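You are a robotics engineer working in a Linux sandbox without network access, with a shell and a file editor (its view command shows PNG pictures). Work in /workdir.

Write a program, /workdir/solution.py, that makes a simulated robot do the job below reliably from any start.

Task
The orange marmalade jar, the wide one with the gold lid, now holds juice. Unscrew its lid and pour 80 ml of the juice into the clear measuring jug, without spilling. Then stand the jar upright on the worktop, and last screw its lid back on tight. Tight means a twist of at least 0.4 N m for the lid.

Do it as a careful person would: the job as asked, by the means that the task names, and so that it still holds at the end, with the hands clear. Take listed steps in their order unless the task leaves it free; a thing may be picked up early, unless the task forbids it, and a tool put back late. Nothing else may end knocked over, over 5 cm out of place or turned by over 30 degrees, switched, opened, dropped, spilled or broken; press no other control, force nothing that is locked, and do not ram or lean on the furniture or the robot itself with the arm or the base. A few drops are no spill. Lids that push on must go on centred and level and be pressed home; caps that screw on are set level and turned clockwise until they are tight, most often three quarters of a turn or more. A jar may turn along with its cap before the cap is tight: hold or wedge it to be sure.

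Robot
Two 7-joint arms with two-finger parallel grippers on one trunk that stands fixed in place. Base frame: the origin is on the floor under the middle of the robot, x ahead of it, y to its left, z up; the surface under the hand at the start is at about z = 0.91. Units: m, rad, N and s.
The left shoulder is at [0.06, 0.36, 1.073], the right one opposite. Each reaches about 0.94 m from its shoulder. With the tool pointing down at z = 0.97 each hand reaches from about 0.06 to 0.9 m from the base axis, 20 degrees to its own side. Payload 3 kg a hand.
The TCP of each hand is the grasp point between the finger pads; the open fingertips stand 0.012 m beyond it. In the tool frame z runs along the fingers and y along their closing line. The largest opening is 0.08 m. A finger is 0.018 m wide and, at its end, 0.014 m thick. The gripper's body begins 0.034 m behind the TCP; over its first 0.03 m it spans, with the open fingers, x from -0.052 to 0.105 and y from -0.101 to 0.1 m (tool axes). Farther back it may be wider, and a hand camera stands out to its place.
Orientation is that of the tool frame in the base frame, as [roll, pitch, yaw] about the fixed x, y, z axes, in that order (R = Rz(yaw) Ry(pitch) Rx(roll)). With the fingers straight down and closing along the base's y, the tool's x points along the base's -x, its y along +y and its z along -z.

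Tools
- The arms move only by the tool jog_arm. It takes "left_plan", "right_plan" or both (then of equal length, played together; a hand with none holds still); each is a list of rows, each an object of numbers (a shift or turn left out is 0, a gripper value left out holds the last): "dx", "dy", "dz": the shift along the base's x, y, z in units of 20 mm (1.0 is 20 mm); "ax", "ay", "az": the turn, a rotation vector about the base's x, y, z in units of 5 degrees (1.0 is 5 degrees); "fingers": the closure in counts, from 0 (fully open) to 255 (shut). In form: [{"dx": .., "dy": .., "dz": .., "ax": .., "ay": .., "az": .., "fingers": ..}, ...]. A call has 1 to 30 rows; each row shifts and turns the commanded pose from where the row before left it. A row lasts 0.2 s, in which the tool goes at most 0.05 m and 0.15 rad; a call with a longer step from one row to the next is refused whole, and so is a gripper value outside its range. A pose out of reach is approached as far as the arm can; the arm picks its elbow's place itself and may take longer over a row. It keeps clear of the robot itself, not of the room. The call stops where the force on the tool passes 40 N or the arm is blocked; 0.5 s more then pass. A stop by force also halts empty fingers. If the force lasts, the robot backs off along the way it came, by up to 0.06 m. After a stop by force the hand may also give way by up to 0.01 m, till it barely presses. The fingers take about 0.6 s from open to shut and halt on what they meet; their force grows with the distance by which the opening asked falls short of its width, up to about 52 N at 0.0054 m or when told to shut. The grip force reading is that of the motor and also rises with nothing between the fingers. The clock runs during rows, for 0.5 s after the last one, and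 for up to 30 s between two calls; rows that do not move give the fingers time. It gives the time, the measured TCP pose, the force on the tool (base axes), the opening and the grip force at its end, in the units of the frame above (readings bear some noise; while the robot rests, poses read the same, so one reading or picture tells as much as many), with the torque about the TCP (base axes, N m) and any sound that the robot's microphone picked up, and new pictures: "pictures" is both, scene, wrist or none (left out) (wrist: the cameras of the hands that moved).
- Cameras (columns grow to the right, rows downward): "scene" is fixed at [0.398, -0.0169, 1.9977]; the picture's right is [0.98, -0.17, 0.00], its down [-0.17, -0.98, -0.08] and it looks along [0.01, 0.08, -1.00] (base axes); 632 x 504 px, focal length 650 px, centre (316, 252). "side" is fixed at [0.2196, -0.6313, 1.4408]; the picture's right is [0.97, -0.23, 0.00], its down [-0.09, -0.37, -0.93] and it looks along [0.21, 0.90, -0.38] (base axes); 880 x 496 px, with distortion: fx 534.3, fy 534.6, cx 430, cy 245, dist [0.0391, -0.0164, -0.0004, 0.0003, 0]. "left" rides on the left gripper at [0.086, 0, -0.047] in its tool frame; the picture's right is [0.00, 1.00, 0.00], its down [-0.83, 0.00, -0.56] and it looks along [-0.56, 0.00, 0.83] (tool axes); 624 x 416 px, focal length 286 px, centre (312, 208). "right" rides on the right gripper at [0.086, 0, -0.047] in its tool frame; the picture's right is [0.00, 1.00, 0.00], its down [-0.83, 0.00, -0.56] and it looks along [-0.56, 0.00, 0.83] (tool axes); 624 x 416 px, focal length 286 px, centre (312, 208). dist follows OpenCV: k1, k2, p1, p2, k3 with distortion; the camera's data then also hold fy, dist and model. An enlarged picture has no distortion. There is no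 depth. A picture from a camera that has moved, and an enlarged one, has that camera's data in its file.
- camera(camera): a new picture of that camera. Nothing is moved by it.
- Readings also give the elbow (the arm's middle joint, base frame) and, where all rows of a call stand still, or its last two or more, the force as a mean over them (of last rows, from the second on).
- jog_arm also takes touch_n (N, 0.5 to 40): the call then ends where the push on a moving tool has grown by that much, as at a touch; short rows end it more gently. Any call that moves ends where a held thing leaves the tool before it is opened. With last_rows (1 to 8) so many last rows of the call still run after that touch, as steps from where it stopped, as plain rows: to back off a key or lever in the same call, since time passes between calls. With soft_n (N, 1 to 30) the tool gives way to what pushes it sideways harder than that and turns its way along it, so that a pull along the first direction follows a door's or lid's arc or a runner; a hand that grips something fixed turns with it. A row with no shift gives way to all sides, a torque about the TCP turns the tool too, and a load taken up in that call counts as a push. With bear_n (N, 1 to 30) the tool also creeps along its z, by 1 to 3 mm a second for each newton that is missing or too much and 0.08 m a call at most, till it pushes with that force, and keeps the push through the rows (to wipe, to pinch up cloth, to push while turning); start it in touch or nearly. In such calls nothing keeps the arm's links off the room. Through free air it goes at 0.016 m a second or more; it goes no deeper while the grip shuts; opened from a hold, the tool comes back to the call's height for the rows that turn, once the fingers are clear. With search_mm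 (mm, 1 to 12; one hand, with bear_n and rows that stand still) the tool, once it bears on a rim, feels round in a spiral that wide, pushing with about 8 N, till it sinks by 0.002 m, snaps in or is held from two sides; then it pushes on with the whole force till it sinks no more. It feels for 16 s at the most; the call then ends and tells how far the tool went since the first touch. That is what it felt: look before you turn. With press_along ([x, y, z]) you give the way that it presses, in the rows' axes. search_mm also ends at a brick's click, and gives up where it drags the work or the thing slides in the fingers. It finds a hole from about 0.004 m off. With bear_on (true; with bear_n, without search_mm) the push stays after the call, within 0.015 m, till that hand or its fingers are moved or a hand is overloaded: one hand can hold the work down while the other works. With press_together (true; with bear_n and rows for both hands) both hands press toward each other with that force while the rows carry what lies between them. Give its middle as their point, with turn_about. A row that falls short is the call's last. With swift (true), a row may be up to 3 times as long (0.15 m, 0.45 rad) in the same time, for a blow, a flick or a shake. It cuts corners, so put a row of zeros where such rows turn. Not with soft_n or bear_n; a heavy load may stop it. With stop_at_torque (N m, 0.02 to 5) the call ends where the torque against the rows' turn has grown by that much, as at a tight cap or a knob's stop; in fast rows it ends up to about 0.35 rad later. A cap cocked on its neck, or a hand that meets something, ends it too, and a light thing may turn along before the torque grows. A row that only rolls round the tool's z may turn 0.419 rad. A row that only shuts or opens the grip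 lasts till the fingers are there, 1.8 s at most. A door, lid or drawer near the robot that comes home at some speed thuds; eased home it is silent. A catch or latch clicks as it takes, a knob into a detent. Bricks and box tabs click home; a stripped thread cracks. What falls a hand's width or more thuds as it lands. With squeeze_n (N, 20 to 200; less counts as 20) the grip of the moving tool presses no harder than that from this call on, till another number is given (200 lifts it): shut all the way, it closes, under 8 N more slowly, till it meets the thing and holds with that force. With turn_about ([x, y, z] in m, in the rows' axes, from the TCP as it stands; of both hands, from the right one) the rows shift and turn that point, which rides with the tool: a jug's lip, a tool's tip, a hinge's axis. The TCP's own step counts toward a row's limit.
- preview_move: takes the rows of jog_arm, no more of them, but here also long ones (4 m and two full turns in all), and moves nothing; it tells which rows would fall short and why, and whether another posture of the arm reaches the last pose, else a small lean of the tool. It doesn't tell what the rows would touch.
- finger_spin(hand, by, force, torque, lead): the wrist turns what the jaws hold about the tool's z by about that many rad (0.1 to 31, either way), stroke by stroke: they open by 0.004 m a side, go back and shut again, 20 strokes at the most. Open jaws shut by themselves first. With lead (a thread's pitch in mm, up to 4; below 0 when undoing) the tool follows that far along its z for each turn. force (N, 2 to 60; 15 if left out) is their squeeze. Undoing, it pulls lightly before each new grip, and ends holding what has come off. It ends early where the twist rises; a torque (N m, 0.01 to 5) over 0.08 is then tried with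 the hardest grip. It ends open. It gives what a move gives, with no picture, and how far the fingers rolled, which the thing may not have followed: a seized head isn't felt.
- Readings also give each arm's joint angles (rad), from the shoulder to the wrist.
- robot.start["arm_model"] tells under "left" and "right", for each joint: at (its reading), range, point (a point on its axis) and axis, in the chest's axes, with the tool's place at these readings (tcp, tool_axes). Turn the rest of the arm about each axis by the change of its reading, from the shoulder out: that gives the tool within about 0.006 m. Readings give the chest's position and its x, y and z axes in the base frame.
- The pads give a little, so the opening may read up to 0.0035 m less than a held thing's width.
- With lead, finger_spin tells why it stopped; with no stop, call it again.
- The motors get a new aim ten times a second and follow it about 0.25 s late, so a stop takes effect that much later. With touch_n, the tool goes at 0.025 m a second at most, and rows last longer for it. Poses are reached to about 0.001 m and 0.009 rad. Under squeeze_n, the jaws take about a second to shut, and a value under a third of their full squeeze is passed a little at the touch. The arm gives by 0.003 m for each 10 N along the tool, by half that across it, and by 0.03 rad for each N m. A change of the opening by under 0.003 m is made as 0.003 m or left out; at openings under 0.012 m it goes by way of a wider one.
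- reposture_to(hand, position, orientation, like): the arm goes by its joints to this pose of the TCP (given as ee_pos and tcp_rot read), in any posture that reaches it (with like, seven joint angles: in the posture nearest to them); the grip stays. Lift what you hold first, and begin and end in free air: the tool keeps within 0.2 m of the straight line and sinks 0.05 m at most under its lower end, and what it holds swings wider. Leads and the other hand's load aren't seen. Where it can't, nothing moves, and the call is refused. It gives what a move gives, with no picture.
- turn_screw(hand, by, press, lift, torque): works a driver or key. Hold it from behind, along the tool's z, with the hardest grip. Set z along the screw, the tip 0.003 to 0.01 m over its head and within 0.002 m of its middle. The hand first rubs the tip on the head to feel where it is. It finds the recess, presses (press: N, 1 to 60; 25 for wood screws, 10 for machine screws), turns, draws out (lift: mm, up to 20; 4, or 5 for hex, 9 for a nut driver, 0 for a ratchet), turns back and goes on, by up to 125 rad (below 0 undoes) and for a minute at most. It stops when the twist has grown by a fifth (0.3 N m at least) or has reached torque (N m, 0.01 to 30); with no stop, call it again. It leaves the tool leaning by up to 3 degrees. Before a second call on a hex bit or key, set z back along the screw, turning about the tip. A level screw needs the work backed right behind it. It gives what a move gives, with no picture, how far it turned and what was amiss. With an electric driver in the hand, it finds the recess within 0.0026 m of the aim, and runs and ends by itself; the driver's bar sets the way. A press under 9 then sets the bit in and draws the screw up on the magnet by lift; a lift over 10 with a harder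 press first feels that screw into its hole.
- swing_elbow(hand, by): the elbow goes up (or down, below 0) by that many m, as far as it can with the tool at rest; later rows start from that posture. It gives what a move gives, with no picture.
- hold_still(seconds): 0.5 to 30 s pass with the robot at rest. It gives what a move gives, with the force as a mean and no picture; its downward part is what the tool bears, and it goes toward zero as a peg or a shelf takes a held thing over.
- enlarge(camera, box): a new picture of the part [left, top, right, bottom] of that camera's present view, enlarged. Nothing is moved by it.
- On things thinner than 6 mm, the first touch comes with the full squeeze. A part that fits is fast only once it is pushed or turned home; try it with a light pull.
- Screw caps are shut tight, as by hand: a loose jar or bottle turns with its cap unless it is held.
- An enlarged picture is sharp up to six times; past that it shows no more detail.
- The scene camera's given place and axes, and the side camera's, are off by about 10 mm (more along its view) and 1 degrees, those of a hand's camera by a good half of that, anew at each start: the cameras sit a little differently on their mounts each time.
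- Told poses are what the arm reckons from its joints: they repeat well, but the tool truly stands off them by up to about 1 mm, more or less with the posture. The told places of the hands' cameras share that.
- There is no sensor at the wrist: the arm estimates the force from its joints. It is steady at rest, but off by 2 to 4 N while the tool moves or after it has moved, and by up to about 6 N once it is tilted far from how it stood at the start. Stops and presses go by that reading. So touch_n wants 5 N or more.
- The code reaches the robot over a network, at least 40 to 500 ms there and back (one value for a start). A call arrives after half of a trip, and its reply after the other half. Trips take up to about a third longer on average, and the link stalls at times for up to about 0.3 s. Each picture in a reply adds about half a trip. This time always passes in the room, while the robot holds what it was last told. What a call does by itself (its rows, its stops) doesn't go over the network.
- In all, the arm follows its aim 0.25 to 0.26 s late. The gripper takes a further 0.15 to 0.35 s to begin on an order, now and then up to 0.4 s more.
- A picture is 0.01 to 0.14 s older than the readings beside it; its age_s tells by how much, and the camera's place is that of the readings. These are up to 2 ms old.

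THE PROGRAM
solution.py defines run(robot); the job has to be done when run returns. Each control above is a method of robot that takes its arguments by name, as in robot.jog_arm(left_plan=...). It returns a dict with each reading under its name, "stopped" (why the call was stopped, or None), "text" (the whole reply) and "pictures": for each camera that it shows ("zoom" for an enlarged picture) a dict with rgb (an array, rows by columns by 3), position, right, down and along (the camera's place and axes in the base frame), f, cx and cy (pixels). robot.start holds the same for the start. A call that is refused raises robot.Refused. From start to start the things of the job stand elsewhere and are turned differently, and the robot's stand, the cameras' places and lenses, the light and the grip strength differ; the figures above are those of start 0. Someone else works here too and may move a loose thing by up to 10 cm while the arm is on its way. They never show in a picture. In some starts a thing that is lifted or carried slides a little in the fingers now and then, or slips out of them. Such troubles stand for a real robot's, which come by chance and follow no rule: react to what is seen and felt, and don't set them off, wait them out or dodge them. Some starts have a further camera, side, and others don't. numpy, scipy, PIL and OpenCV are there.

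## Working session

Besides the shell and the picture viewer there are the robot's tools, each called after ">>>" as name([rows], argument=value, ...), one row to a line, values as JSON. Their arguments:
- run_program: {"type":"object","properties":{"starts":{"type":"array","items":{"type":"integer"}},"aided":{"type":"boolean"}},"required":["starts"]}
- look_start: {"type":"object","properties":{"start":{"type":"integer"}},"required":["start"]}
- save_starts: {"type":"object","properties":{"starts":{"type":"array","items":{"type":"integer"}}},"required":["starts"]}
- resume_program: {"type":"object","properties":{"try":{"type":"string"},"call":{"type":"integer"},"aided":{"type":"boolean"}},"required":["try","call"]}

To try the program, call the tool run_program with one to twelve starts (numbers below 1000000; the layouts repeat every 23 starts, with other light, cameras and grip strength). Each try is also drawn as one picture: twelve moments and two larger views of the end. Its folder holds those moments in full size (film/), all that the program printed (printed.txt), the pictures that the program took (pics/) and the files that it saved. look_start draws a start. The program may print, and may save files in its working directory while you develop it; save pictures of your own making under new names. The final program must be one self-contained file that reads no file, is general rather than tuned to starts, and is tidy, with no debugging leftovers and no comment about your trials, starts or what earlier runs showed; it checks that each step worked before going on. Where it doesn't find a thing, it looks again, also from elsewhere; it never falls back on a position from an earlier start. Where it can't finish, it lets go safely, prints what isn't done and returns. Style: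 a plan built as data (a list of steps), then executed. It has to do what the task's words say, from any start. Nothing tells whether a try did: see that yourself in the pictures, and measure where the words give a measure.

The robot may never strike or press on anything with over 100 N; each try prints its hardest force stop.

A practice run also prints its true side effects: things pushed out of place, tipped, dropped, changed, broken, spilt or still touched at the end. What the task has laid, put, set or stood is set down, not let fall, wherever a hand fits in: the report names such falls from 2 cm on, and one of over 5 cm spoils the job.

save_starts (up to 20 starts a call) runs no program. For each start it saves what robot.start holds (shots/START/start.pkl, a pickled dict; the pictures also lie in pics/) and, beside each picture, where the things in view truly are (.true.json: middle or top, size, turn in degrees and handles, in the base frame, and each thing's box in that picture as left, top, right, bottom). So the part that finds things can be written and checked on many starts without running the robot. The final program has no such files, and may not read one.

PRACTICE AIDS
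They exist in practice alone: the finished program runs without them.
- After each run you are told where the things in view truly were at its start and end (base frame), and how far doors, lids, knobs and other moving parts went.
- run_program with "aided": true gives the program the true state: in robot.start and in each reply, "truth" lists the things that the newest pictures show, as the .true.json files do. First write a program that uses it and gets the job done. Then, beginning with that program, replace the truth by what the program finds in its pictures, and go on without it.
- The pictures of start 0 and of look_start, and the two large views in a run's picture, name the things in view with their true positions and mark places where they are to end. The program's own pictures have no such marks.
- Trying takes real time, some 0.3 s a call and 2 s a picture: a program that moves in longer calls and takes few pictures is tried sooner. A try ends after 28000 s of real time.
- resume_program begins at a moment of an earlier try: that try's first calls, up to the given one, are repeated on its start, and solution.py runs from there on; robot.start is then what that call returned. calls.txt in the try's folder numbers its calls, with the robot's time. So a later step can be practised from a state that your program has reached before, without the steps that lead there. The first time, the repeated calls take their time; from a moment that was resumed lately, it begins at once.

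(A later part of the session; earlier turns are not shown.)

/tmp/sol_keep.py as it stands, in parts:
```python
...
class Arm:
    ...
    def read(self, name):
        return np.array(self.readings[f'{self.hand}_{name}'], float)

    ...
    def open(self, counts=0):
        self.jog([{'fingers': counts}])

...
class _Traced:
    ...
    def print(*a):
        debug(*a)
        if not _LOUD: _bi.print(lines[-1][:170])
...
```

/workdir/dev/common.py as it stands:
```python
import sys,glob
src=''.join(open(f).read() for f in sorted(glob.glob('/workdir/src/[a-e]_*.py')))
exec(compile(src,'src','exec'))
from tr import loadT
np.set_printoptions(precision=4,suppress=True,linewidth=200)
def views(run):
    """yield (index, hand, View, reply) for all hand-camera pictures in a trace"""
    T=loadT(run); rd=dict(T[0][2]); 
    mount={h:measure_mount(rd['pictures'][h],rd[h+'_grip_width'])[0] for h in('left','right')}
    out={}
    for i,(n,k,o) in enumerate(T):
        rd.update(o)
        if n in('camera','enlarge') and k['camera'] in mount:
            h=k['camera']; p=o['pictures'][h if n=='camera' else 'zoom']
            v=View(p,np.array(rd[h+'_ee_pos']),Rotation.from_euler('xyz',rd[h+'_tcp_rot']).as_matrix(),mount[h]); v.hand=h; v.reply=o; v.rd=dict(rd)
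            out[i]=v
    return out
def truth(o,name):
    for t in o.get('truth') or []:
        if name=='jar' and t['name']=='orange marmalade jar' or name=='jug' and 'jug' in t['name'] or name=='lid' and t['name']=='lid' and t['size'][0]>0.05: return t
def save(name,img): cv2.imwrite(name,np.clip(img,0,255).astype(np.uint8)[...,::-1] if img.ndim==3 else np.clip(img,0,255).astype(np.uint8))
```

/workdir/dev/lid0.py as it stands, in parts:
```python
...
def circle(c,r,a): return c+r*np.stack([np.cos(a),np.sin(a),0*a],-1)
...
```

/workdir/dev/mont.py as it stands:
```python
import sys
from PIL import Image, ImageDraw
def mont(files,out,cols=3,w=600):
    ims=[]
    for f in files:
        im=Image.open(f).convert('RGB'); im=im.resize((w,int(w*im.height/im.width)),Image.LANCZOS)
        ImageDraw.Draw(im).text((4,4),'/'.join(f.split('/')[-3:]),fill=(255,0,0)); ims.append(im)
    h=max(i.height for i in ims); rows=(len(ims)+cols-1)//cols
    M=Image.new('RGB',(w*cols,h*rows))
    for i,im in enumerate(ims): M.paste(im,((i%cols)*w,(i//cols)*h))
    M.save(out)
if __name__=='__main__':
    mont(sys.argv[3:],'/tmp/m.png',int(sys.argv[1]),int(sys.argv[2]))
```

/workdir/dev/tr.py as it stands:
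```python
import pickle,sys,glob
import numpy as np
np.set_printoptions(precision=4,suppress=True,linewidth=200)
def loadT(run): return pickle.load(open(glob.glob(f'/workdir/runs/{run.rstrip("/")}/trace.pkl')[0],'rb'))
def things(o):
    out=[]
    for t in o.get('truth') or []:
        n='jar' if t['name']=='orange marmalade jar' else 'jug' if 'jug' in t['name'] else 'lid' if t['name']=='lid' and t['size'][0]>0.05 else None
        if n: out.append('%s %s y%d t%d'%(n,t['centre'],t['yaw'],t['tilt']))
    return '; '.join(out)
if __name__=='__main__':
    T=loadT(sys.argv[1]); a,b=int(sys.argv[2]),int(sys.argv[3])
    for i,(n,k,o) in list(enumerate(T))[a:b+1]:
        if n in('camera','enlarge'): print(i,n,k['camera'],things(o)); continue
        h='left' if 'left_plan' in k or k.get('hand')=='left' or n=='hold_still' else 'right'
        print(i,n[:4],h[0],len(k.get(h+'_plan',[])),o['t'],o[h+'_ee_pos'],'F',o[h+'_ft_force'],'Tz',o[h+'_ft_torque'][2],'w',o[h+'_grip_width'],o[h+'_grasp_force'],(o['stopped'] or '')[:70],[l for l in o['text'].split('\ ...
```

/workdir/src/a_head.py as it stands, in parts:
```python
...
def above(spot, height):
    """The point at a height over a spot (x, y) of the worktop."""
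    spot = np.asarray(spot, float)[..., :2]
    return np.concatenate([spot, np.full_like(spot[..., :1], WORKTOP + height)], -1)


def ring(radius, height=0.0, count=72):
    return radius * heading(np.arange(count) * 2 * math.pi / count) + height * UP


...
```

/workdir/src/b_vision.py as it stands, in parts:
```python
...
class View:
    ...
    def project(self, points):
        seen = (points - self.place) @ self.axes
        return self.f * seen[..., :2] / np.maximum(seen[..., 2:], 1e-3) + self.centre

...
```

```bash
cd /workdir; cat src/b_vision.py
```

```text
# ---------------------------------------------------------------- pictures

CAMERA_AT = np.array([0.086, 0.0, -0.0473])
CAMERA_AXES = Rotation.from_matrix([[0, -0.827, -0.562], [1, 0, 0], [0, -0.562, 0.827]]).as_matrix()
WIDER_RIM = np.array([-0.00028, 0.0, 0.00052, 0.02])   # a change of seat that only widens the rim's picture
CELL = 0.002
DBG = []
CELLS = np.dstack(np.meshgrid(np.arange(0.1, 0.9, CELL), np.arange(-0.6, 0.8, CELL), indexing='ij'))


class View:
    """A picture of a hand's camera, with the tool's pose and the error of the camera's mount."""

    def __init__(self, picture, tcp, tool, mount):
        self.rgb = picture['rgb'].astype(np.float32)
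        self.grey = np.log(self.rgb.mean(axis=2) + 8)
        self.f, self.centre = picture['f'], np.array([picture['cx'], picture['cy']]) - 0.5
        self.tcp, self.tool = tcp, tool
        self.set_mount(mount)

    def set_mount(self, mount):
        self.place = self.tcp + self.tool @ (CAMERA_AT + CAMERA_AXES @ mount[:3])
        self.axes = self.tool @ CAMERA_AXES @ turned(mount[3:])

    def project(self, points):
        seen = (points - self.place) @ self.axes
        return self.f * seen[..., :2] / np.maximum(seen[..., 2:], 1e-3) + self.centre

    def chart(self, image, height):
        """An image of this view as a map of the level at that height."""
        return sample(image, self.project(above(CELLS, height)))

    def balanced(self):
        """Red, green and blue, with the colour cast of the pale surfaces taken out."""
        pixels = self.rgb[::4, ::4].reshape(-1, 3)
        pale = (pixels.min(axis=1) > 0.7 * pixels.max(axis=1)) & (pixels[:, 1] >= np.median(pixels[:, 1]))
        white = np.median(pixels[pale], axis=0) if pale.any() else np.full(3, 128.0)
        return np.moveaxis(self.rgb / white, 2, 0).astype(np.float32)

    def gold(self):
        """From 0 to 1: yellow, but not as red as the juice; white glints within count too."""
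        red, green, blue = self.balanced()
        yellow = (green - blue) / (green + blue + 0.1)
        orange = (red - green) / (green - blue + 0.05).clip(0.05)
        gold = (5 * yellow).clip(0, 1) * (4 * (0.75 - orange)).clip(0, 1)
        return np.maximum(gold, ndimage.binary_erosion(ndimage.binary_fill_holes(gold > 0.5), iterations=2))


def sample(image, pixels):
    """An image's values at an (n x m) array of places; nan outside it."""
    places = np.clip(pixels, -1e4, 1e4).astype(np.float32)
    return cv2.remap(image, places, None, cv2.INTER_LINEAR, borderValue=(np.nan,) * 3)


def blurred(image, sigma):
    return cv2.GaussianBlur(image, (0, 0), sigma)


def edge_scores(image, outlines, reach):
    """For each outline (pixels and normals), how much the image rises across it."""
    pixels, normals = (np.array(part) for part in zip(*outlines))
    image = blurred(image, 0.5 * reach)
    rise = sample(image, pixels + reach * normals) - sample(image, pixels - reach * normals)
    return np.nan_to_num(rise).clip(-0.2, 0.3).mean(axis=1)


def fit_edges(image, outline, guess, spread, reaches, least):
    """Fit the numbers of a shape so that its outline lies on the image's edges.

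    outline(numbers) gives pixels and the normals along which the image rises there. spread tells
    how far the numbers may stray from the guess, reaches how far to look in each round (pixels).
    Returns the numbers and the share of the outline that lies on an edge.
    """
    numbers = guess = np.array(guess, float)
    image = blurred(image, 0.8)
    for reach in reaches:
        pixels, normals = outline(numbers)
        steps = np.arange(-reach - 1, reach + 1.1, 0.5)
        lines = sample(image, pixels[:, None] + steps[:, None] * normals[:, None])
        slope, steps = np.nan_to_num(lines[:, 2:] - lines[:, :-2]), steps[1:-1]
        best = (slope * (1 - 0.5 * (steps / (reach + 1)) ** 2))[:, 1:-1].argmax(axis=1) + 1
        before, peak, after = (slope[np.arange(len(best)), best + k] for k in (-1, 0, 1))
        fine = 0.25 * np.clip((after - before) / np.maximum(2 * peak - before - after, 1e-9), -2, 2)
        edges, seen = pixels + (steps[best] + fine)[:, None] * normals, peak > least

        def misses(trial):
            return ((outline(trial)[0] - edges) * normals).sum(axis=1)

        def cost(trial):
            miss, soft = misses(trial)[seen], 0.25 * reach
            return np.r_[np.sign(miss) * soft * np.sqrt(np.log1p((miss / soft) ** 2)), (trial - guess) / spread]

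        numbers = least_squares(cost, numbers, x_scale=spread, max_nfev=15).x
    return numbers, np.mean(seen & (abs(misses(numbers)) < 0.6 * reach))


def pad_edges(width):
    """Points on the edges of the dark finger pads, the edges' directions, and the ways out."""
    side, tip, root, outer, inner, back = 0.00866, 0.012, -0.00354, 0.00926, -0.00011, 0.00802
    edges = np.array([
        [(side, 0.002, tip), (side, outer - 0.002, tip), (0, 0, 1)],
        [(side, outer, tip - 0.003), (side, outer, root + 0.004), (0, 1, 0)],
        [(side - 0.002, back, root), (0.003 - side, back, root), (0, 1, 0)],
        [(-side, outer - 0.002, root), (-side, 0.002, root), (-1, 0, 0)],
        [(-side, inner, root + 0.001), (-side, inner, root + 0.007), (0, -1, 0)]])
    start, end, out = np.repeat(edges, 8, axis=0).transpose(1, 0, 2)
    points = start + np.tile(np.linspace(0, 1, 8), 5)[:, None] * (end - start) + [0, width / 2, 0]
    return [np.vstack([part, part * [1, -1, 1]]) for part in (points, end - start, out)]


def measure_mount(picture, width):
    """How a hand's camera sits off its told place (shift and turn), from the open fingers."""
    view = View(picture, np.zeros(3), np.eye(3), np.zeros(6))
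    points, along, out = pad_edges(width)

    def outline(mount):
        view.set_mount(mount)
        pixels = view.project(points)
        normals = (view.project(points + 0.01 * along) - pixels)[:, ::-1] * [1, -1]
        side = np.sign(((view.project(points + 1e-4 * out) - pixels) * normals).sum(axis=1))
        return pixels, normals * (side / length(normals))[:, None]

    normals = outline(np.zeros(6))[1]
    slopes = np.dstack(np.gradient(blurred(view.grey, 1.8))[::-1])
    across, deep = np.arange(-0.014, 0.0141, 0.001), np.arange(-0.02, 0.0201, 0.001)
    shifts = np.stack(np.meshgrid(across, across, deep), -1).reshape(-1, 3)
    scores = [np.nan_to_num((sample(slopes, view.project(points - (part @ CAMERA_AXES.T)[:, None]))
                             * normals).sum(axis=2)).clip(-0.03, 0.08).mean(axis=1)
              for part in np.array_split(shifts, 4)]
    guess = np.r_[shifts[np.concatenate(scores).argmax()], 0, 0, 0]
    return fit_edges(view.grey, outline, guess, np.repeat([0.01, 0.004], 3), (4, 3, 2), 0.04)


def inward_normals(pixels):
    """The unit normals of a closed convex curve, towards its inside."""
    normals = (np.roll(pixels, -1, 0) - np.roll(pixels, 1, 0))[:, ::-1] * [1, -1]
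    side = np.sign(((pixels.mean(axis=0) - pixels) * normals).sum(axis=1))
    return normals * (side / np.maximum(length(normals), 1e-9))[:, None]


def lid_outline(view, top, axes=np.eye(3)):
    """The silhouette of the lid with the middle of its top there."""
    rings = np.array([view.project(top + ring(*size) @ axes.T) for size in LID_RINGS])
    normals = inward_normals(rings[0])
    return rings[(rings * normals).sum(axis=2).argmin(axis=0), np.arange(len(normals))], normals


def disc(radius):
    steps = np.arange(-round(radius / CELL), round(radius / CELL) + 1) * CELL
    return (np.hypot(*np.meshgrid(steps, steps)) <= radius).astype(np.float32)


def near(spot, within):
    return length(CELLS - spot[:2]) <= within


def best_cell(scores):
    index = np.unravel_index(scores.argmax(), scores.shape)
    return CELLS[index], scores[index]


def clear_best(scores):
    """The best cell, if no other comes near its score; else None."""
    spot, score = best_cell(scores)
    DBG[:] = score, scores[~near(spot, 0.04)].max()
    return spot if score > 1.35 * scores[~near(spot, 0.04)].max() else None


def find_lid(view, height, cells=True):
    """The spot, among the cells, of the gold lid whose top is at that height, with its score; or None."""
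    gold = view.gold()
    chart = np.nan_to_num(view.chart(gold, height - 0.004))
    inner, middle, outer = (cv2.filter2D(chart, -1, disc(r) / disc(r).sum()) for r in (0.028, 0.036, 0.046))
    spot, score = best_cell(cells * (inner - (outer * 0.046 ** 2 - middle * 0.036 ** 2) / (0.046 ** 2 - 0.036 ** 2)))
    reach = max(4.0, 0.004 * view.f / length(above(spot, height) - view.place))
    spot, share = fit_edges(gold, lambda xy: lid_outline(view, above(xy, height)), spot, np.full(2, 0.01),
                            (reach, 3, 2), 0.06)
    DBG[:] = spot, score, share
    return (spot, score) if score > 0.78 and share > 0.45 else None


def locate_lid(view, guess):
    """The middle of the top of a level lid that is close to the camera and near the guess; or None."""
    top, share = fit_edges(view.gold(), lambda top: lid_outline(view, top), guess, np.full(3, 0.005),
                           (20, 10, 5, 3), 0.06)
    DBG[:] = top, share
    return top if share > 0.5 else None


def upward_normals(pixels):
    """The unit normals of an arc that runs across the picture, towards its top."""
    normals = np.gradient(pixels, axis=0)[:, ::-1] * [1, -1]
    return -normals * (np.sign(normals[:, 1]) / length(normals))[:, None]


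def rim_outline(view, top, axes):
    """The open jar's edges as seen from behind: the dark rim's outer one afar, its inner one nearby,
    and the upper one of the dark band that the shoulder makes on the far wall.
    """
    out = ring(1.0, count=90)
    sides = np.r_[np.ones(90), -np.ones(90)]
    out, sides = (part[np.r_[out[:, 0] > -0.25, out[:, 0] < -0.2]] for part in (np.vstack([out, out]), sides))
    middle, along = top + RIM_RADIUS * out @ axes.T, np.cross(UP, out) @ axes.T
    across = np.cross(middle - view.place, along)
    pixels = view.project(middle + RIM_BEAD * across * (sides / length(across))[:, None])
    normals = (view.project(middle + 1e-4 * along) - view.project(middle))[:, ::-1] * [1, -1]
    normals *= (np.sign(((pixels - view.project(middle)) * normals).sum(axis=1)) / length(normals))[:, None]
    band = view.project(top + (BAND_RADIUS * heading(np.linspace(-0.55, 0.55, 24)) - BAND_DEPTH * UP) @ axes.T)
    return np.vstack([pixels, band]), np.vstack([normals, upward_normals(band)])


def jar_pose(tcp, tool, seat):
    """The middle of the rim and the axes of a held jar; seat is (ahead, left, up, pitch) in the hand."""
    return tcp + tool @ LEVEL @ seat[:3], tool @ LEVEL @ turned([0, seat[3], 0])


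def find_seat(view, guess, play):
    """How the open jar sits before the hand (see jar_pose), each number within its play of the guess; or None.

    The glass shows many lines side by side, so fits from several starts compete.
    """
    def outline(seat):
        return rim_outline(view, *jar_pose(view.tcp, view.tool, seat))

    def best_fit(starts, searches=((3, 3), (8, 5, 4, 3))):
        fits = [fit_edges(view.grey, outline, start, np.array([0.003, 0.003, 0.003, 0.02]), reaches, 0.06)
                for start in starts for reaches in searches]
        return fits[edge_scores(view.grey, (outline(seat) for seat, _ in fits), 1.5).argmax()]

    seat, share = best_fit([guess])
    if share < 0.8:
        ranges = [np.linspace(-most, most, min(2 * round(most / step) + 1, 49))
                  for most, step in zip(play, (0.001, 0.001, 0.001, 0.1))]
        starts = guess + np.stack(np.meshgrid(*ranges), -1).reshape(-1, 4)
        scores = edge_scores(view.grey, map(outline, starts), 2.0)
        seat, share = best_fit([seat, *starts[scores.argsort()[-4:]]])
    DBG[:] = seat, share
    if share < 0.58:
        return None
    return best_fit(seat + np.outer(range(4), WIDER_RIM), [(2, 2, 2, 2, 2)])[0]


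def rim_is_at(view, seat):
    """Whether the view shows the held jar still in that seat."""
    score = edge_scores(view.grey, [rim_outline(view, *jar_pose(view.tcp, view.tool, seat))], 2.0)[0]
    debug('still', score)
    return score > 0.07


def juice_outline(view, top, axes, drop):
    """The juice's edge on the jar's far wall, with its surface lying by drop lower than the rim's middle."""
    wall = JUICE_RADIUS * heading(np.radians(np.linspace(-45, 45, 45))) @ axes.T
    pixels = view.project(top + wall - (wall[:, 2:] + drop) / axes[2, 2] * axes[:, 2])
    return pixels, -upward_normals(pixels)


def measure_juice(view, top, axes):
    """The ml in the held jar, from the juice's edge as seen through the mouth; or None."""
    _, green, blue = view.balanced()
    yellow = (green - blue) / (green + blue + 0.1)
    drops = np.arange(0.015, 0.08, 0.0005) * axes[2, 2] - JUICE_RADIUS * axes[2, 0]
    scores = edge_scores(yellow, (juice_outline(view, top, axes, drop) for drop in drops), 3.0)
    (drop,), share = fit_edges(yellow, lambda fit: juice_outline(view, top, axes, fit[0]), [drops[scores.argmax()]],
                               np.array([0.005]), (4, 3), 0.03)
    DBG[:] = drop, share
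    return juice_below(drop, math.acos(min(axes[2, 2], 1.0))) if share > 0.6 else None


def ring_scores(chart, radius):
    """For each cell, how clearly a lone circular edge of that radius runs round it."""
    dx, dy = np.gradient(chart)
    power = dx * dx + dy * dy
    if np.isnan(power).all():
        return np.zeros_like(chart)
    scale = np.sqrt(cv2.dilate(np.nan_to_num(power), np.ones((9, 9))) + 20 * np.nanmedian(power) + 1e-9)
    dx, dy = np.nan_to_num(dx) / scale, np.nan_to_num(dy) / scale
    total = 0
    for way in heading(np.arange(64) * math.pi / 32)[:, :2].astype(np.float32):
        edge = (abs(dx * way[0] + dy * way[1]) - 2.5 * abs(dy * way[0] - dx * way[1])).clip(0, 0.5)
        on, beside = ([np.roll(edge, np.round((radius / CELL + off) * way).astype(int), (0, 1)) for off in pair]
                      for pair in ((-0.5, 0.5), (-4, 4)))
        total += np.maximum(*on) - 0.5 * sum(beside)
    return cv2.dilate(total / 32, np.ones((3, 3)))


def jug_scores(view, hidden=None):
    """For each cell, how clearly the view shows the jug's faint rim and foot round it.

    Black things, such as loops of cord, are left out, and so is the hull of the hidden points.
    """
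    skipped = cv2.dilate((blurred(view.balanced()[:2].max(axis=0), 0.7) < 0.45).astype(np.uint8), np.ones((5, 5)))
    if hidden is not None:
        cv2.fillConvexPoly(skipped, cv2.convexHull(view.project(hidden).clip(-2000, 2000).astype(np.int32)), 1)
    scores = 0
    for height, radius, weight in ((JUG_HEIGHT - 0.001, JUG_RIM, 1.0), (0.002, JUG_FOOT, 0.5)):
        grey = blurred(view.grey, max(0.8, 0.4 * CELL * view.f / (view.place[2] - WORKTOP - height)))
        grey[skipped > 0] = np.nan
        scores += weight * ring_scores(view.chart(grey, height), radius)
    return scores


def bare_cells(view):
    """The cells where the view shows the bare worktop: its largest smooth, pale stretch."""
    red, green, blue = (np.log(blurred(part, 1.2) + 0.05) for part in view.balanced())
    rough = np.hypot(*np.gradient(green))
    smooth = (rough < max(0.012, 3.5 * np.median(rough))) & (abs(red - blue) < 0.2) & (green > -0.7)
    smooth = ndimage.binary_opening(smooth, iterations=3)
    labels = ndimage.label(view.chart(smooth.astype(np.float32), 0.0) > 0.5)[0]
    largest = labels == np.bincount(labels[labels > 0], minlength=2).argmax()
    return ndimage.binary_closing(largest, iterations=3)
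```

```bash
cd /workdir; cat src/c_plan.py; cat dev/t35.py; cat dev/t31.py; cat dev/audit.py; cat dev/build_audit.sh; cat dev/t40.py
```

```text
# ---------------------------------------------------------------- arms and room

HOLD_HEIGHT = 0.0565                     # the holder's TCP over the worktop
WORK_DEPTH, POUR_DEPTH = 0.0095, 0.0055  # and short of the jar's axis: clear of the lid hand, or deep and safe
ENTRY_BACK, CARRY_UP = 0.055, 0.17
LID_GRIP = 0.0025                        # the lid hand's TCP over the lid's top
SIGHT_BACK, GAUGE_AHEAD = 0.08, 0.06     # the lip's places for seeing the jug, and the juice without it
STROKE = math.radians(90)                # in a longer one the lid hand would meet the holder's camera
HOLD_POSTURE = np.array([-0.05, 0.15, 0.55, 2.1, -1.7, 1.55, -0.9])
HOLDER_REST = above([0.30, 0.36], 0.59), down_tool(0.0)
OPENER_REST = above([0.38, -0.48], 0.39), down_tool(math.pi / 2)
HAND_BALLS = np.array(
    [(0, y, -0.066, 0.034) for y in (-0.07, -0.035, 0, 0.035, 0.07)]
    + [(0, y, z, 0.014) for y in (-0.05, 0.05) for z in (-0.02, 0.0)]
    + [(-0.033, 0, -0.07, 0.02), (0.06, 0, -0.068, 0.012), (0.09, 0, -0.055, 0.018)])


class Chain:
    """An arm's kinematics, from the model that the robot gives. Postures come in batches (n x 7)."""

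    def __init__(self, start, hand):
        model = start['arm_model'][hand]
        axes, origin = np.array(start['chest axes']).T, np.array(start['chest position'])
        self.at = np.array(model['at'])
        self.low, self.high = np.array(model['range']).T
        self.point = np.array(model['point']) @ axes.T + origin
        self.axis = np.array(model['axis']) @ axes.T
        self.axis /= length(self.axis)[:, None]
        self.tcp = axes @ model['tcp'] + origin
        self.tool = Rotation.from_matrix(axes @ np.array(model['tool_axes']).T).as_matrix()

    def bearing(self, spot):
        """The direction from the shoulder to a spot."""
        return np.arctan2(spot[..., 1] - self.point[0, 1], spot[..., 0] - self.point[0, 0])

    def forward(self, joints):
        """The TCP, the tool's axes, and a point and the direction of each joint's axis."""
        count = len(joints)
        turn, shift = np.tile(np.eye(3), (count, 1, 1)), np.zeros((count, 3))
        points, axes = np.empty((count, 7, 3)), np.empty((count, 7, 3))
        for j in range(7):
            points[:, j], axes[:, j] = turn @ self.point[j] + shift, turn @ self.axis[j]
            turn = turn @ turned(np.outer(joints[:, j] - self.at[j], self.axis[j]))
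            shift = points[:, j] - turn @ self.point[j]
        return turn @ self.tcp + shift, turn @ self.tool, points, axes

    def solve(self, joints, tcp, tool):
        """The postures that the arm takes from these to reach the poses, and their joints' least leeway."""
        for _ in range(40):
            now, axes_now, points, axes = self.forward(joints)
            miss = np.hstack([tcp - now, 0.3 * turn_between(axes_now, tool)])
            size = length(miss)
            if size.max() < 1e-3:
                break
            moves = np.concatenate([np.cross(axes, now[:, None] - points), 0.3 * axes], 2)
            miss *= np.minimum(1, 0.1 / (size + 1e-9))[:, None]
            pull = np.linalg.solve(moves.transpose(0, 2, 1) @ moves + 2e-4 * np.eye(6), miss[..., None])
            joints = np.clip(joints + (moves @ pull)[..., 0], self.low, self.high)
        leeway = np.minimum(joints - self.low, self.high - joints).min(axis=1)
        return joints, np.where(size < 3e-3, leeway, -1.0)

    def balls(self, joints):
        """Balls (x, y, z, radius) that cover the arm's links, and those that cover its hand."""
        tcp, tool, points, axes = self.forward(joints)
        shoulder, upper, elbow, wrist, flange = (points[:, j] for j in (0, 2, 3, 4, 6))
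        fore = axes[:, 4] * np.sign(axes[0, 4] @ (elbow[0] - wrist[0]))
        bulge, along = axes[:, 5], tool[:, :, 2]
        links = [(shoulder + share * (upper - shoulder), 0.07) for share in (0.35, 0.7)]
        links += [(shoulder + side * axes[:, 1], 0.065) for side in (-0.07, 0, 0.07)] + [(shoulder - 0.12 * UP, 0.08)]
        links += [(elbow + side * axes[:, 3], 0.065) for side in (-0.05, 0.05)]
        links += [(wrist + back * fore + out * bulge, radius) for back, out, radius in
                  ((0.33, 0, 0.065), (0.24, 0, 0.06), (0.16, 0.05, 0.045), (0.08, 0.08, 0.045),
                   (0, 0.07, 0.06), (0, 0, 0.055))]
        links += [(flange - back * along, 0.05) for back in (0.115, 0.07, 0.025)]
        links = np.stack([np.c_[centre, np.full(len(tcp), radius)] for centre, radius in links], 1)
        hand = np.tile(HAND_BALLS, (len(tcp), 1, 1))
        hand[..., :3] = tcp[:, None] + HAND_BALLS[:, :3] @ tool.transpose(0, 2, 1)
        return links, hand


def gap_between(first, second):
    apart = length(first[:, :, None, :3] - second[:, None, :, :3])
    return (apart - first[:, :, None, 3] - second[:, None, :, 3]).min(axis=(1, 2))


def holding(spot, yaw, back=0.0, up=0.0):
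    """The holder's pose for a jar at a spot."""
    return above(spot, HOLD_HEIGHT + up) - (WORK_DEPTH + back) * heading(yaw), level_tool(yaw)


def standing_seat(depth):
    """How the standing jar sits in a holder that is so far short of its axis."""
    return np.array([depth, 0.0, RIM_HEIGHT - HOLD_HEIGHT, 0.0])


def stroke_tool(yaw, share):
    """The lid hand's axes, facing a holder with that yaw, at a share of an anticlockwise stroke."""
    return down_tool(yaw + math.pi + (share - 0.5) * STROKE)


def pouring(jug, yaw, seat, tilt, back=0.0, up=0.0):
    """The holder's pose with the jar at a tilt, its lip over the jug and its foot just above the jug's rim."""
    tool = level_tool(yaw, tilt - seat[3])
    lip = LEVEL @ (seat[:3] + turned([0, seat[3], 0]) @ [RIM_RADIUS, 0, 0])
    foot = JAR_HEIGHT * max(math.cos(tilt), 0) + 0.01 * math.sin(tilt)
    return above(jug, JUG_HEIGHT + 0.012 + foot + up) - back * heading(yaw) - tool @ lip, tool


class Room:
    """What is free on and over the worktop."""

    def __init__(self, bare, jar, jug):
        self.jug = jug
        xs, ys = CELLS[:, 0, 0], CELLS[0, :, 1]
        self.edge = xs[int(np.median(bare.argmax(axis=0)[bare.any(axis=0)]))]
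        last = len(ys) - 1 - bare[:, ::-1].argmax(axis=1)
        self.wall = max(ys[int(np.percentile(last[bare.any(axis=1)], 60))], jug[1] + JUG_RIM) + 0.01
        free = bare | (CELLS[..., 0] < self.edge + 0.012)
        free |= (length(CELLS - jar) < JAR_RADIUS + 0.025) | (length(CELLS - jug) < JUG_WITH_HANDLE)
        self.clutter = ndimage.distance_transform_edt(~ndimage.binary_opening(~free, iterations=2)) * CELL

    def from_clutter(self, spots):
        index = np.moveaxis((spots[..., :2] - CELLS[0, 0]) / CELL, -1, 0)
        return ndimage.map_coordinates(self.clutter, index, order=1, mode='nearest')

    def footing(self, spots):
        """How far the worktop is clear round these spots."""
        return np.min([self.from_clutter(spots), spots[..., 0] - self.edge,
                       length(spots - self.jug) - JUG_WITH_HANDLE], axis=0)

    def in_plain_view(self, place):
        """The cells that are seen from a place with no other thing in the way."""
        shares = np.array([0.0, 0.5, 1.0]) * 0.1 / (place[2] - WORKTOP)
        return np.all([self.from_clutter(CELLS + share * (place[:2] - CELLS)) > 0.005 for share in shares], axis=0)

    def clear_way(self, start, ends, radius):
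        """Whether a thing can go low over the worktop, straight from a spot to each of the ends."""
        way = start + np.linspace(0, 1, 25)[:, None, None] * (ends - start)
        gaps = np.minimum(self.from_clutter(way), length(way - self.jug) - JUG_WITH_HANDLE) - radius
        return (gaps > np.minimum(gaps[0] - 0.002, 0.02)).all(axis=0)

    def gap(self, balls):
        """The least gap between each set of balls and the things on the worktop or the wall."""
        height = balls[..., 2] - WORKTOP
        from_jug = (length(balls[..., :2] - self.jug) - JUG_WITH_HANDLE).clip(0)
        gaps = np.min([np.hypot(self.from_clutter(balls), (height - CLUTTER_HEIGHT).clip(0)),
                       np.hypot(from_jug, (height - JUG_HEIGHT).clip(0)), self.wall - balls[..., 1]], axis=0)
        return (gaps - balls[..., 3]).min(axis=-1)

    def ease(self, chain, joints, poses, other=None):
        """Follow the poses from a posture: the postures, and how safe they are (1 is ample, 0 touches)."""
        postures, ease = [], np.inf
        for tcp, tool in poses:
            joints, leeway = chain.solve(joints, tcp, tool)
            links, hand = chain.balls(joints)
            ease = np.minimum(ease, np.minimum(leeway / 0.25, self.gap(np.hstack([links, hand])) / 0.03))
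            if other is not None:
                apart = np.minimum(gap_between(links, np.hstack(other)), gap_between(hand, other[0]))
                ease = np.minimum(ease, apart / 0.02)
            postures.append(joints)
        return postures, ease


def spots_round(centre, reach, step):
    offsets = np.arange(-round(reach / step), round(reach / step) + 1) * step
    return centre + np.dstack(np.meshgrid(offsets, offsets)).reshape(-1, 2)


def rank_stations(room, holder, opener, spots, yaw, cost):
    """The spots and holder's yaws at which both hands can work on the jar, the best first.

    With each come the holder's postures over the jar and at it.
    """
    seed = HOLD_POSTURE - np.outer(holder.bearing(spots), np.eye(7)[0])
    resting = opener.solve(opener.at[None], *OPENER_REST)[0]
    entry = [holding(spots, yaw, *way) for way in ((ENTRY_BACK, CARRY_UP), (ENTRY_BACK, 0), (0, 0))]
    (over, _, at), ease = room.ease(holder, seed, entry, opener.balls(resting))
    strokes = [(above(spots, SHUT_HEIGHT + LID_GRIP), stroke_tool(yaw, share)) for share in (0, 0.5, 1)]
    _, opening = room.ease(opener, np.tile(resting, (len(yaw), 1)), strokes, holder.balls(at))
    ease = np.min([ease, opening, (room.footing(spots) - JAR_RADIUS) / 0.025], axis=0)
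    order = (cost - ease.clip(None, 1) - 0.05 * ease.clip(0, 2)).argsort()
    return [(spots[k], yaw[k], over[k], at[k]) for k in order if ease[k] > 0.15]


def plan_pour(room, holder, joints, seat, opener_balls):
    """The holder's best yaw for pouring, coming from a posture with the jar lifted."""
    skews = np.radians(np.arange(30, 111, 5))
    yaw = holder.bearing(room.jug) + skews
    poses = [pouring(room.jug, yaw, seat, math.radians(tilt), back, 0.04) for tilt, back in
             ((0, SIGHT_BACK), (45, SIGHT_BACK), (45, 0), (70, 0), (92, 0), (45, 0), (35, -GAUGE_AHEAD))]
    ease = room.ease(holder, np.tile(joints, (len(yaw), 1)), poses, opener_balls)[1]
    best = (ease.clip(None, 1.2) - 0.2 * abs(skews - math.radians(70))).argmax()
    debug('pour yaw', np.degrees(yaw[best]), ease[best])
    if ease[best] < 0.05:
        raise Trouble('there is no room to pour')
    return yaw[best]


def plan_lid_place(room, opener, joints, spots, cost, jar, holder_balls):
    """The best of the spots for laying down or picking up the lid: the spot and the lid hand's yaw; or None."""
    yaws = np.radians(np.arange(30, 211, 15))
    spots, cost, yaw = np.repeat(spots, len(yaws), 0), np.repeat(cost, len(yaws)), np.tile(yaws, len(spots))
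    glass = [[[*above(jar, height), JAR_RADIUS + 0.005] for height in (0.025, 0.05, 0.08)]]
    others = np.hstack([*holder_balls, glass])
    poses = [(above(spots, LID_HEIGHT + lift), down_tool(yaw)) for lift in (0.14, 0.07, 0.0)]
    ease = room.ease(opener, np.tile(joints, (len(yaw), 1)), poses, (others, others))[1]
    best = (ease.clip(None, 1.2) - cost - 0.03 * abs(yaw - math.radians(150))).argmax()
    debug('lid place', spots[best], np.degrees(yaw[best]), ease[best])
    return (spots[best], yaw[best]) if ease[best] > 0.15 else None
from common import *
import sys
run=sys.argv[1]; V=views(run); L=open(f'/workdir/runs/{run}/log.txt').read().split('\n')
S={int(l[1:l.index(']')]):np.array([float(x) for x in l.split('seat [')[1].strip(' ]').split()])/1000 for l in L if '] seat [' in l}
fs=[]
for k in map(int,sys.argv[2:]):
    v=V[k]; im=cv2.resize(v.rgb,None,fx=2,fy=2,interpolation=cv2.INTER_CUBIC); top,ax=jar_pose(v.tcp,v.tool,S[k])
    measure_juice(v,top,ax); import common
    for q in np.vstack([rim_outline(v,top,ax)[0],juice_outline(v,top,ax,common.DBG[0])[0][::2]]): cv2.circle(im,tuple(np.round(2*q+.5).astype(int)),1,(0,255,0),-1)
    save(f'/tmp/s{k}.png',im[300:832,250:1000]); fs.append(f'/tmp/s{k}.png')
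print(*fs)
from common import *
import pickle,sys
def audit(path,verbose=False):
    rgb,f,c,place,axes,jug,ml=pickle.load(open(path,'rb'))
    v=View(dict(rgb=rgb,f=f,cx=c[0]+.5,cy=c[1]+.5),np.zeros(3),np.eye(3),np.zeros(6)); v.place=place; v.axes=axes
    R,G,B=np.moveaxis(v.rgb,2,0); yel=((R-B)/(R+B+10)).astype(np.float32)
    # fit juice band: near arc top & bottom + side edges; params x,y,z0,z1,r0
    slope=(JUG_RIM-JUG_FOOT)/JUG_HEIGHT
    def arc(p,z,a):
        r=p[4]+slope*(z-0.003); b=math.atan2(place[1]-p[1],place[0]-p[0])
        px=v.project(above(p[:2],z)+r*heading(b+a)); n=np.gradient(px,axis=0)[:,::-1]*[1,-1]; n/=length(n)[:,None]; return px,n
    a=np.radians(np.linspace(-72,72,60)); af=np.radians(np.linspace(100,260,50))
    def ol(p,far=True):
        p0,n0=arc(p,p[2],a); p1,n1=arc(p,p[3],a); p2,n2=arc(p,p[3],af)
        n0*=np.sign(n0[:,1:]); n1*=-np.sign(n1[:,1:]); n2*=-np.sign(n2[:,1:])  # picture is upside down
        zs=np.linspace(p[2]+.002,p[3]-.001,10); b=math.atan2(place[1]-p[1],place[0]-p[0]); t=math.acos(p[4]/length(place[:2]-p[:2]))
        s=[v.project(np.array([above(p[:2],z)+(p[4]+slope*(z-.003))*heading(np.array(b+sg*t)) for z in zs])) for sg in(-1,1)]
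        ns=[np.tile([np.sign(p0[:,0].mean()-q[0,0]),0],(10,1)) for q in s]
        return np.vstack([p0,p1,p2,*s]),np.vstack([n0,n1,n2,*ns])
    best=None
    for dz in(-.003,0,.003):
        g=[*jug,0.003+dz,0.016+dz,0.043]
        p,sh=fit_edges(yel,ol,g,np.array([.01,.01,.005,.005,.00005]),(14,8,4,3),0.006)
        if best is None or sh>best[1]: best=p,sh
    p,sh=best
    h=p[3]-p[2]; r0=p[4]; r1=r0+slope*h; vol=1e6*math.pi*h*(r0*r0+r0*r1+r1*r1)/3
    im=rgb.copy()
    for q in ol(p)[0]: cv2.circle(im,(int(round(q[0])),int(round(q[1]))),1,(0,255,0),-1)
    # ticks
    red=((R-G)/(R+G+10)).astype(np.float32); out=[]
    zs=np.arange(0.017,0.09,0.0001); an=np.radians(np.arange(-60,60,1.)); b=math.atan2(place[1]-p[1],place[0]-p[0])
    P=np.array([above(p[:2],z+p[2]-.003)+(0.045+slope*z+.0002)*heading(b+an) for z in zs])
    ch=np.nan_to_num(sample(red,v.project(P))); ch=ch-ndimage.median_filter(ch,(41,1)); ch=ndimage.uniform_filter1d(ch,12,axis=1)
    k=(ch.clip(0)**2)[:80].sum(0).argmax(); col=ch[:,k]
    pk=[i for i in range(3,len(col)-3) if col[i]==col[max(0,i-20):i+20].max() and col[i]>0.07]
    cen=[np.average(zs[max(i-7,0):i+8],weights=col[max(i-7,0):i+8].clip(0)**2) for i in pk]
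    tv=[1e6*math.pi*(z-.003)*(r0*r0+r0*(r0+slope*(z-.003))+(r0+slope*(z-.003))**2)/3 for z in cen]
    print(path.split('/')[-2],'gauge %.1f'%ml,'geom %.1f'%vol,'h %.2f'%(1000*h),'z0 %.1f'%(1000*p[2]),'share %.2f'%sh,'off',np.round(1000*(p[:2]-jug),1),'ticks',np.round(1000*np.array(cen),1),np.round(tv))
    save('/tmp/aud_%s.png'%path.split('/')[-2],im[::-1,::-1])
for r in sorted(glob.glob('/workdir/runs/%s*/audit.pkl'%sys.argv[1])): audit(r)

def audit(job):
    jug=job.room.jug; best=None
    yaws=np.radians(np.arange(-180,180,10.))
    for arm in (job.opener,):
      for dist in (0.2,0.26,0.32):
        R=level_tool(yaws,math.radians(50))@turned([0,0,math.pi]); tcp=above(jug,0.06)-dist*heading(yaws)-R@CAMERA_AT
        turn=turn_between(arm.tool,R); top=tcp+0.2*UP
        poses=[(arm.tcp+s*(top-arm.tcp),turned(s*turn)@arm.tool) for s in (.25,.5,.75,1)]+[(tcp+0.1*UP,R),(tcp,R)]
        glass=np.array([[[*above(job.jar,h),0.045] for h in (0.025,0.05,0.08)]])
        o=np.hstack([*arm.other.balls(),glass])
        post,ease=job.room.ease(arm.chain,np.tile(arm.joints,(len(yaws),1)),poses,(o,o))
        d=job.jar-jug; side=abs(heading(yaws)[:,0]*d[1]-heading(yaws)[:,1]*d[0]); behind=heading(yaws)[:,:2]@d>0
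        ease=np.minimum(ease,np.where(behind|(length(d)>dist+.05),9,(side-0.06)/0.03))
        k=ease.argmax(); sc=min(ease[k],0.8)-dist
        if best is None or sc>best[0]: best=(sc,ease[k],arm,tcp[k],R[k],dist)
    _,ease,arm,tcp,R,dist=best
    debug('audit',ease,tcp,dist)
    if ease<0.25: return
    arm.go(tcp+0.2*UP,R); arm.go(tcp,R,pace=0.6)
    v=View(dict(rgb=np.zeros((4,4,3)),f=286,cx=312,cy=208),arm.tcp,arm.tool,arm.mount)
    u,w=v.project(above(jug,0.022)); h=int(286*0.075/dist); z=arm.look([int(u-h),int(w-h*2/3),int(u+h),int(w+h*2/3)])
    _pk.dump((z.rgb.astype(np.uint8),z.f,z.centre,z.place,z.axes,jug,job.poured_ml),open('audit.pkl','wb'))
    arm.go(tcp+0.2*UP,R)
_clear=Job.clear_hands
def _final(job):
    _clear(job)
    try:
        job.start_over(); job.holder.go(*HOLDER_REST); audit(job)
    except Trouble as t: debug('audit failed',t)
#!/bin/bash
cd /workdir; sed 's/Job.clear_hands, Job.clear_opener/_final, Job.clear_opener/' src/f_run.py > /tmp/f.py
cat src/[a-e]_*.py dev/audit.py /tmp/f.py dev/trace.py > solution.py; echo "_LOUD=False" >> solution.py; python3 -m py_compile solution.py
from t37 import *
import common,time
from multiprocessing import Pool
def one(run):
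    ds=[d for d in D if d['run']==run]; seat=standing_seat(POUR_DEPTH); out=[]
    for d in ds:
        v=mk(d)
        if d['kind']=='stand': seat=standing_seat(POUR_DEPTH if d is ds[0] else WORK_DEPTH)
        t=time.process_time(); s=find_seat(v,seat,HELD_PLAY); sh=common.DBG[1]; t=time.process_time()-t
        if s is None: out.append((d['k'],d['kind'],d['seat'],None,sh,None,t)); continue
        seat=s; out.append((d['k'],d['kind'],d['seat'],s,sh,measure_juice(v,*jar_pose(v.tcp,v.tool,s)) if d['kind']=='gauge' else None,t))
    return run,out
if __name__=='__main__':
    true={'029_start16':66.7,'029_start23':63.0,'029_start25':64.0,'029_start26':63.7,'029_start27':61.3,'029_start30':65.2,'029_start4':67.2}
    true={k:v*1.337 for k,v in true.items()}
    true.update({'031_start16':81.96,'031_start20':80.9,'031_start27':79.4,'031_start32':79.4,'031_start5':77.1,'031_start24':76.6,'031_start6':76.3})
    R=Pool(2).map(one,sorted({d['run'] for d in D if d['run']>='028'})); sh=[];E=[];T=[]
    for run,out in R:
        g=[o for o in out if o[1]=='gauge' and o[3] is not None]; sh+=[o[4] for o in out]; T+=[o[6] for o in out]
        e=g[1][5]-g[-1][5]-true[run] if run in true else np.nan; E.append(e)
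        print(run,'err %.1f'%e,' '.join('%s%s'%(o[1][0],'X' if o[3] is None else int(1000*o[3][3])) for o in out[:24]))
    print(np.sort(sh)[:15],np.nanmean(E),np.nanstd(E),np.percentile(T,[50,90,100]))
```

```bash
cd /workdir/dev; grep -E "gauge|POURED|seat|aimed" ../runs/032_start33/log.txt; ls ../runs/032_start33; F=$(python3 t35.py 032_start33 $(grep "] gauge" ../runs/032_start33/log.txt | sed 's/\[\([0-9]*\)\].*/\1/')); python3 mont.py 2 750 $F
```

```text
[84] seat [ 6.3389  0.518  45.1632  0.1616]
[88] seat [ 8.7624  0.5659 44.7274 16.0042]
[88] gauge 139 0.06035 0.9778
[93] seat [ 8.8741  0.6781 44.7084 11.3294]
[93] gauge 137.4 0.04984 1
[93] POURED 0 full 137.4 extra 1
[98] aimed 80.13 79.93
[102] seat [ 8.8704  0.6854 44.7589 11.1563]
[102] gauge 85.45 0.06017 0.9111
[102] POURED 51.93 full 137.4 extra 1
[107] aimed 83.99 84.34
[111] seat [ 8.9151  0.6457 44.7299 10.5039]
[111] gauge 60.65 0.06584 0.9111
[111] POURED 76.73 full 137.4 extra 2.94
[116] aimed 84.84 84.69
[120] seat [ 8.929   0.6253 44.7102  9.6019]
[120] gauge 57.85 0.06645 0.7333
[120] POURED 79.53 full 137.4 extra 2.841
[126] seat [ 8.9253  0.6181 44.7495 11.3857]
[135] seat [10.4826  0.5294 45.6082  5.6764]
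audit.pkl
calls.txt
film
film.png
log.txt
pics
printed.txt
solution.py
trace.pkl
```

View /tmp/m.png

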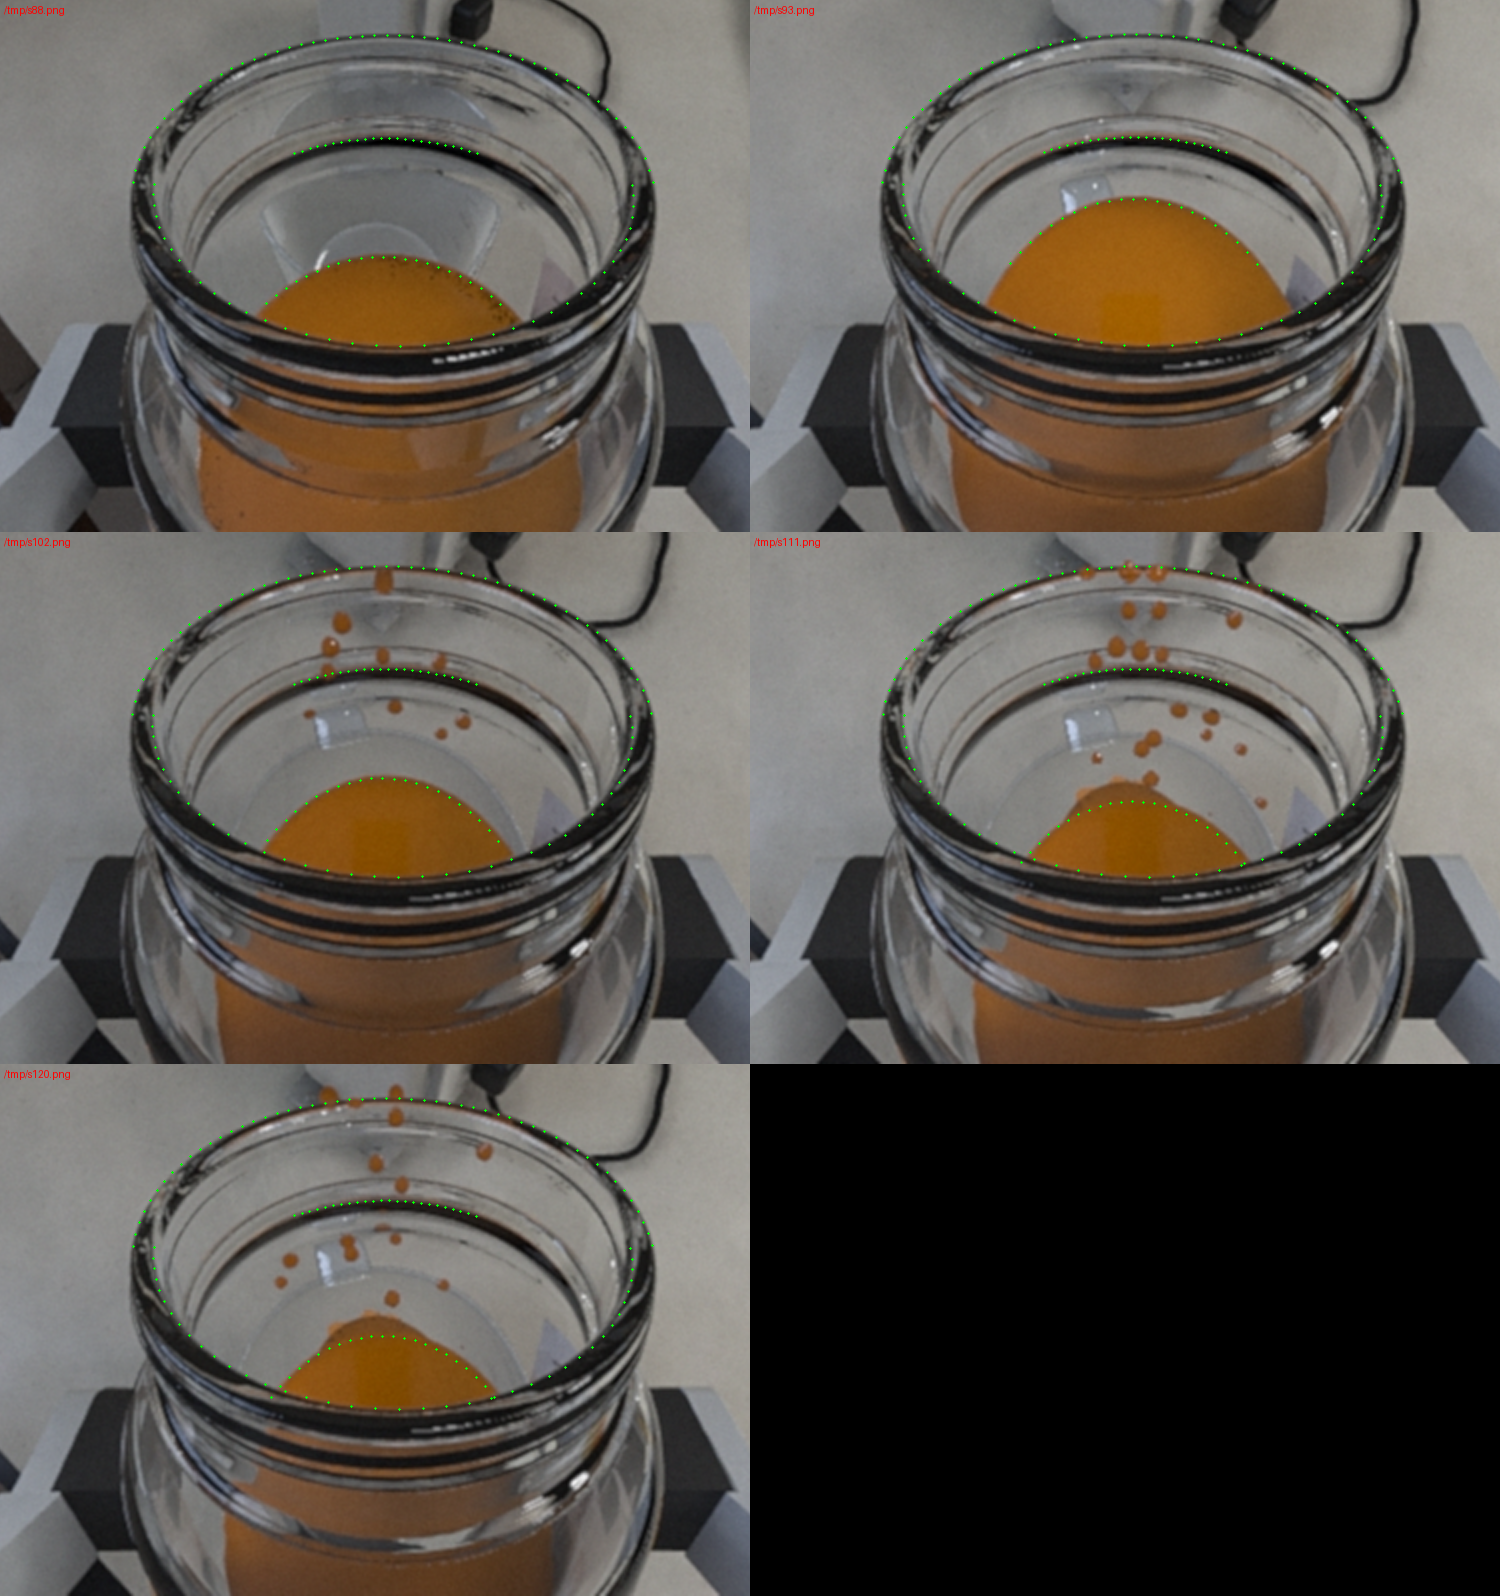

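```bash
cd /workdir/dev; cat > t46.py <<'E'
from common import *
import sys
run=sys.argv[1]; V=views(run); L=open(f'/workdir/runs/{run}/log.txt').read().split('\n')
jug=np.array([float(x) for x in [l for l in L if '] jug [' in l][-1].split('jug [')[1].split(']')[0].split()])
fs=[]
for k in map(int,sys.argv[2:]):
    v=V[k]; im=cv2.resize(v.rgb,None,fx=6,fy=6,interpolation=cv2.INTER_CUBIC)
    for q in v.project(above(jug,0.017)+ring(0.045,count=60)): cv2.circle(im,tuple(np.round(6*q+2.5).astype(int)),2,(0,0,255),-1)
    for q in v.project(above(jug,0.144)+ring(0.059,count=90)): cv2.circle(im,tuple(np.round(6*q+2.5).astype(int)),2,(0,255,0),-1)
    save(f'/tmp/s{k}.png',im[6*225:6*335,6*250:6*385]); fs.append(f'/tmp/s{k}.png')
print(*fs)
E
python3 mont.py 2 800 $(python3 t46.py 032_start33 93 102 111 120)
```

```text
(no output)
```

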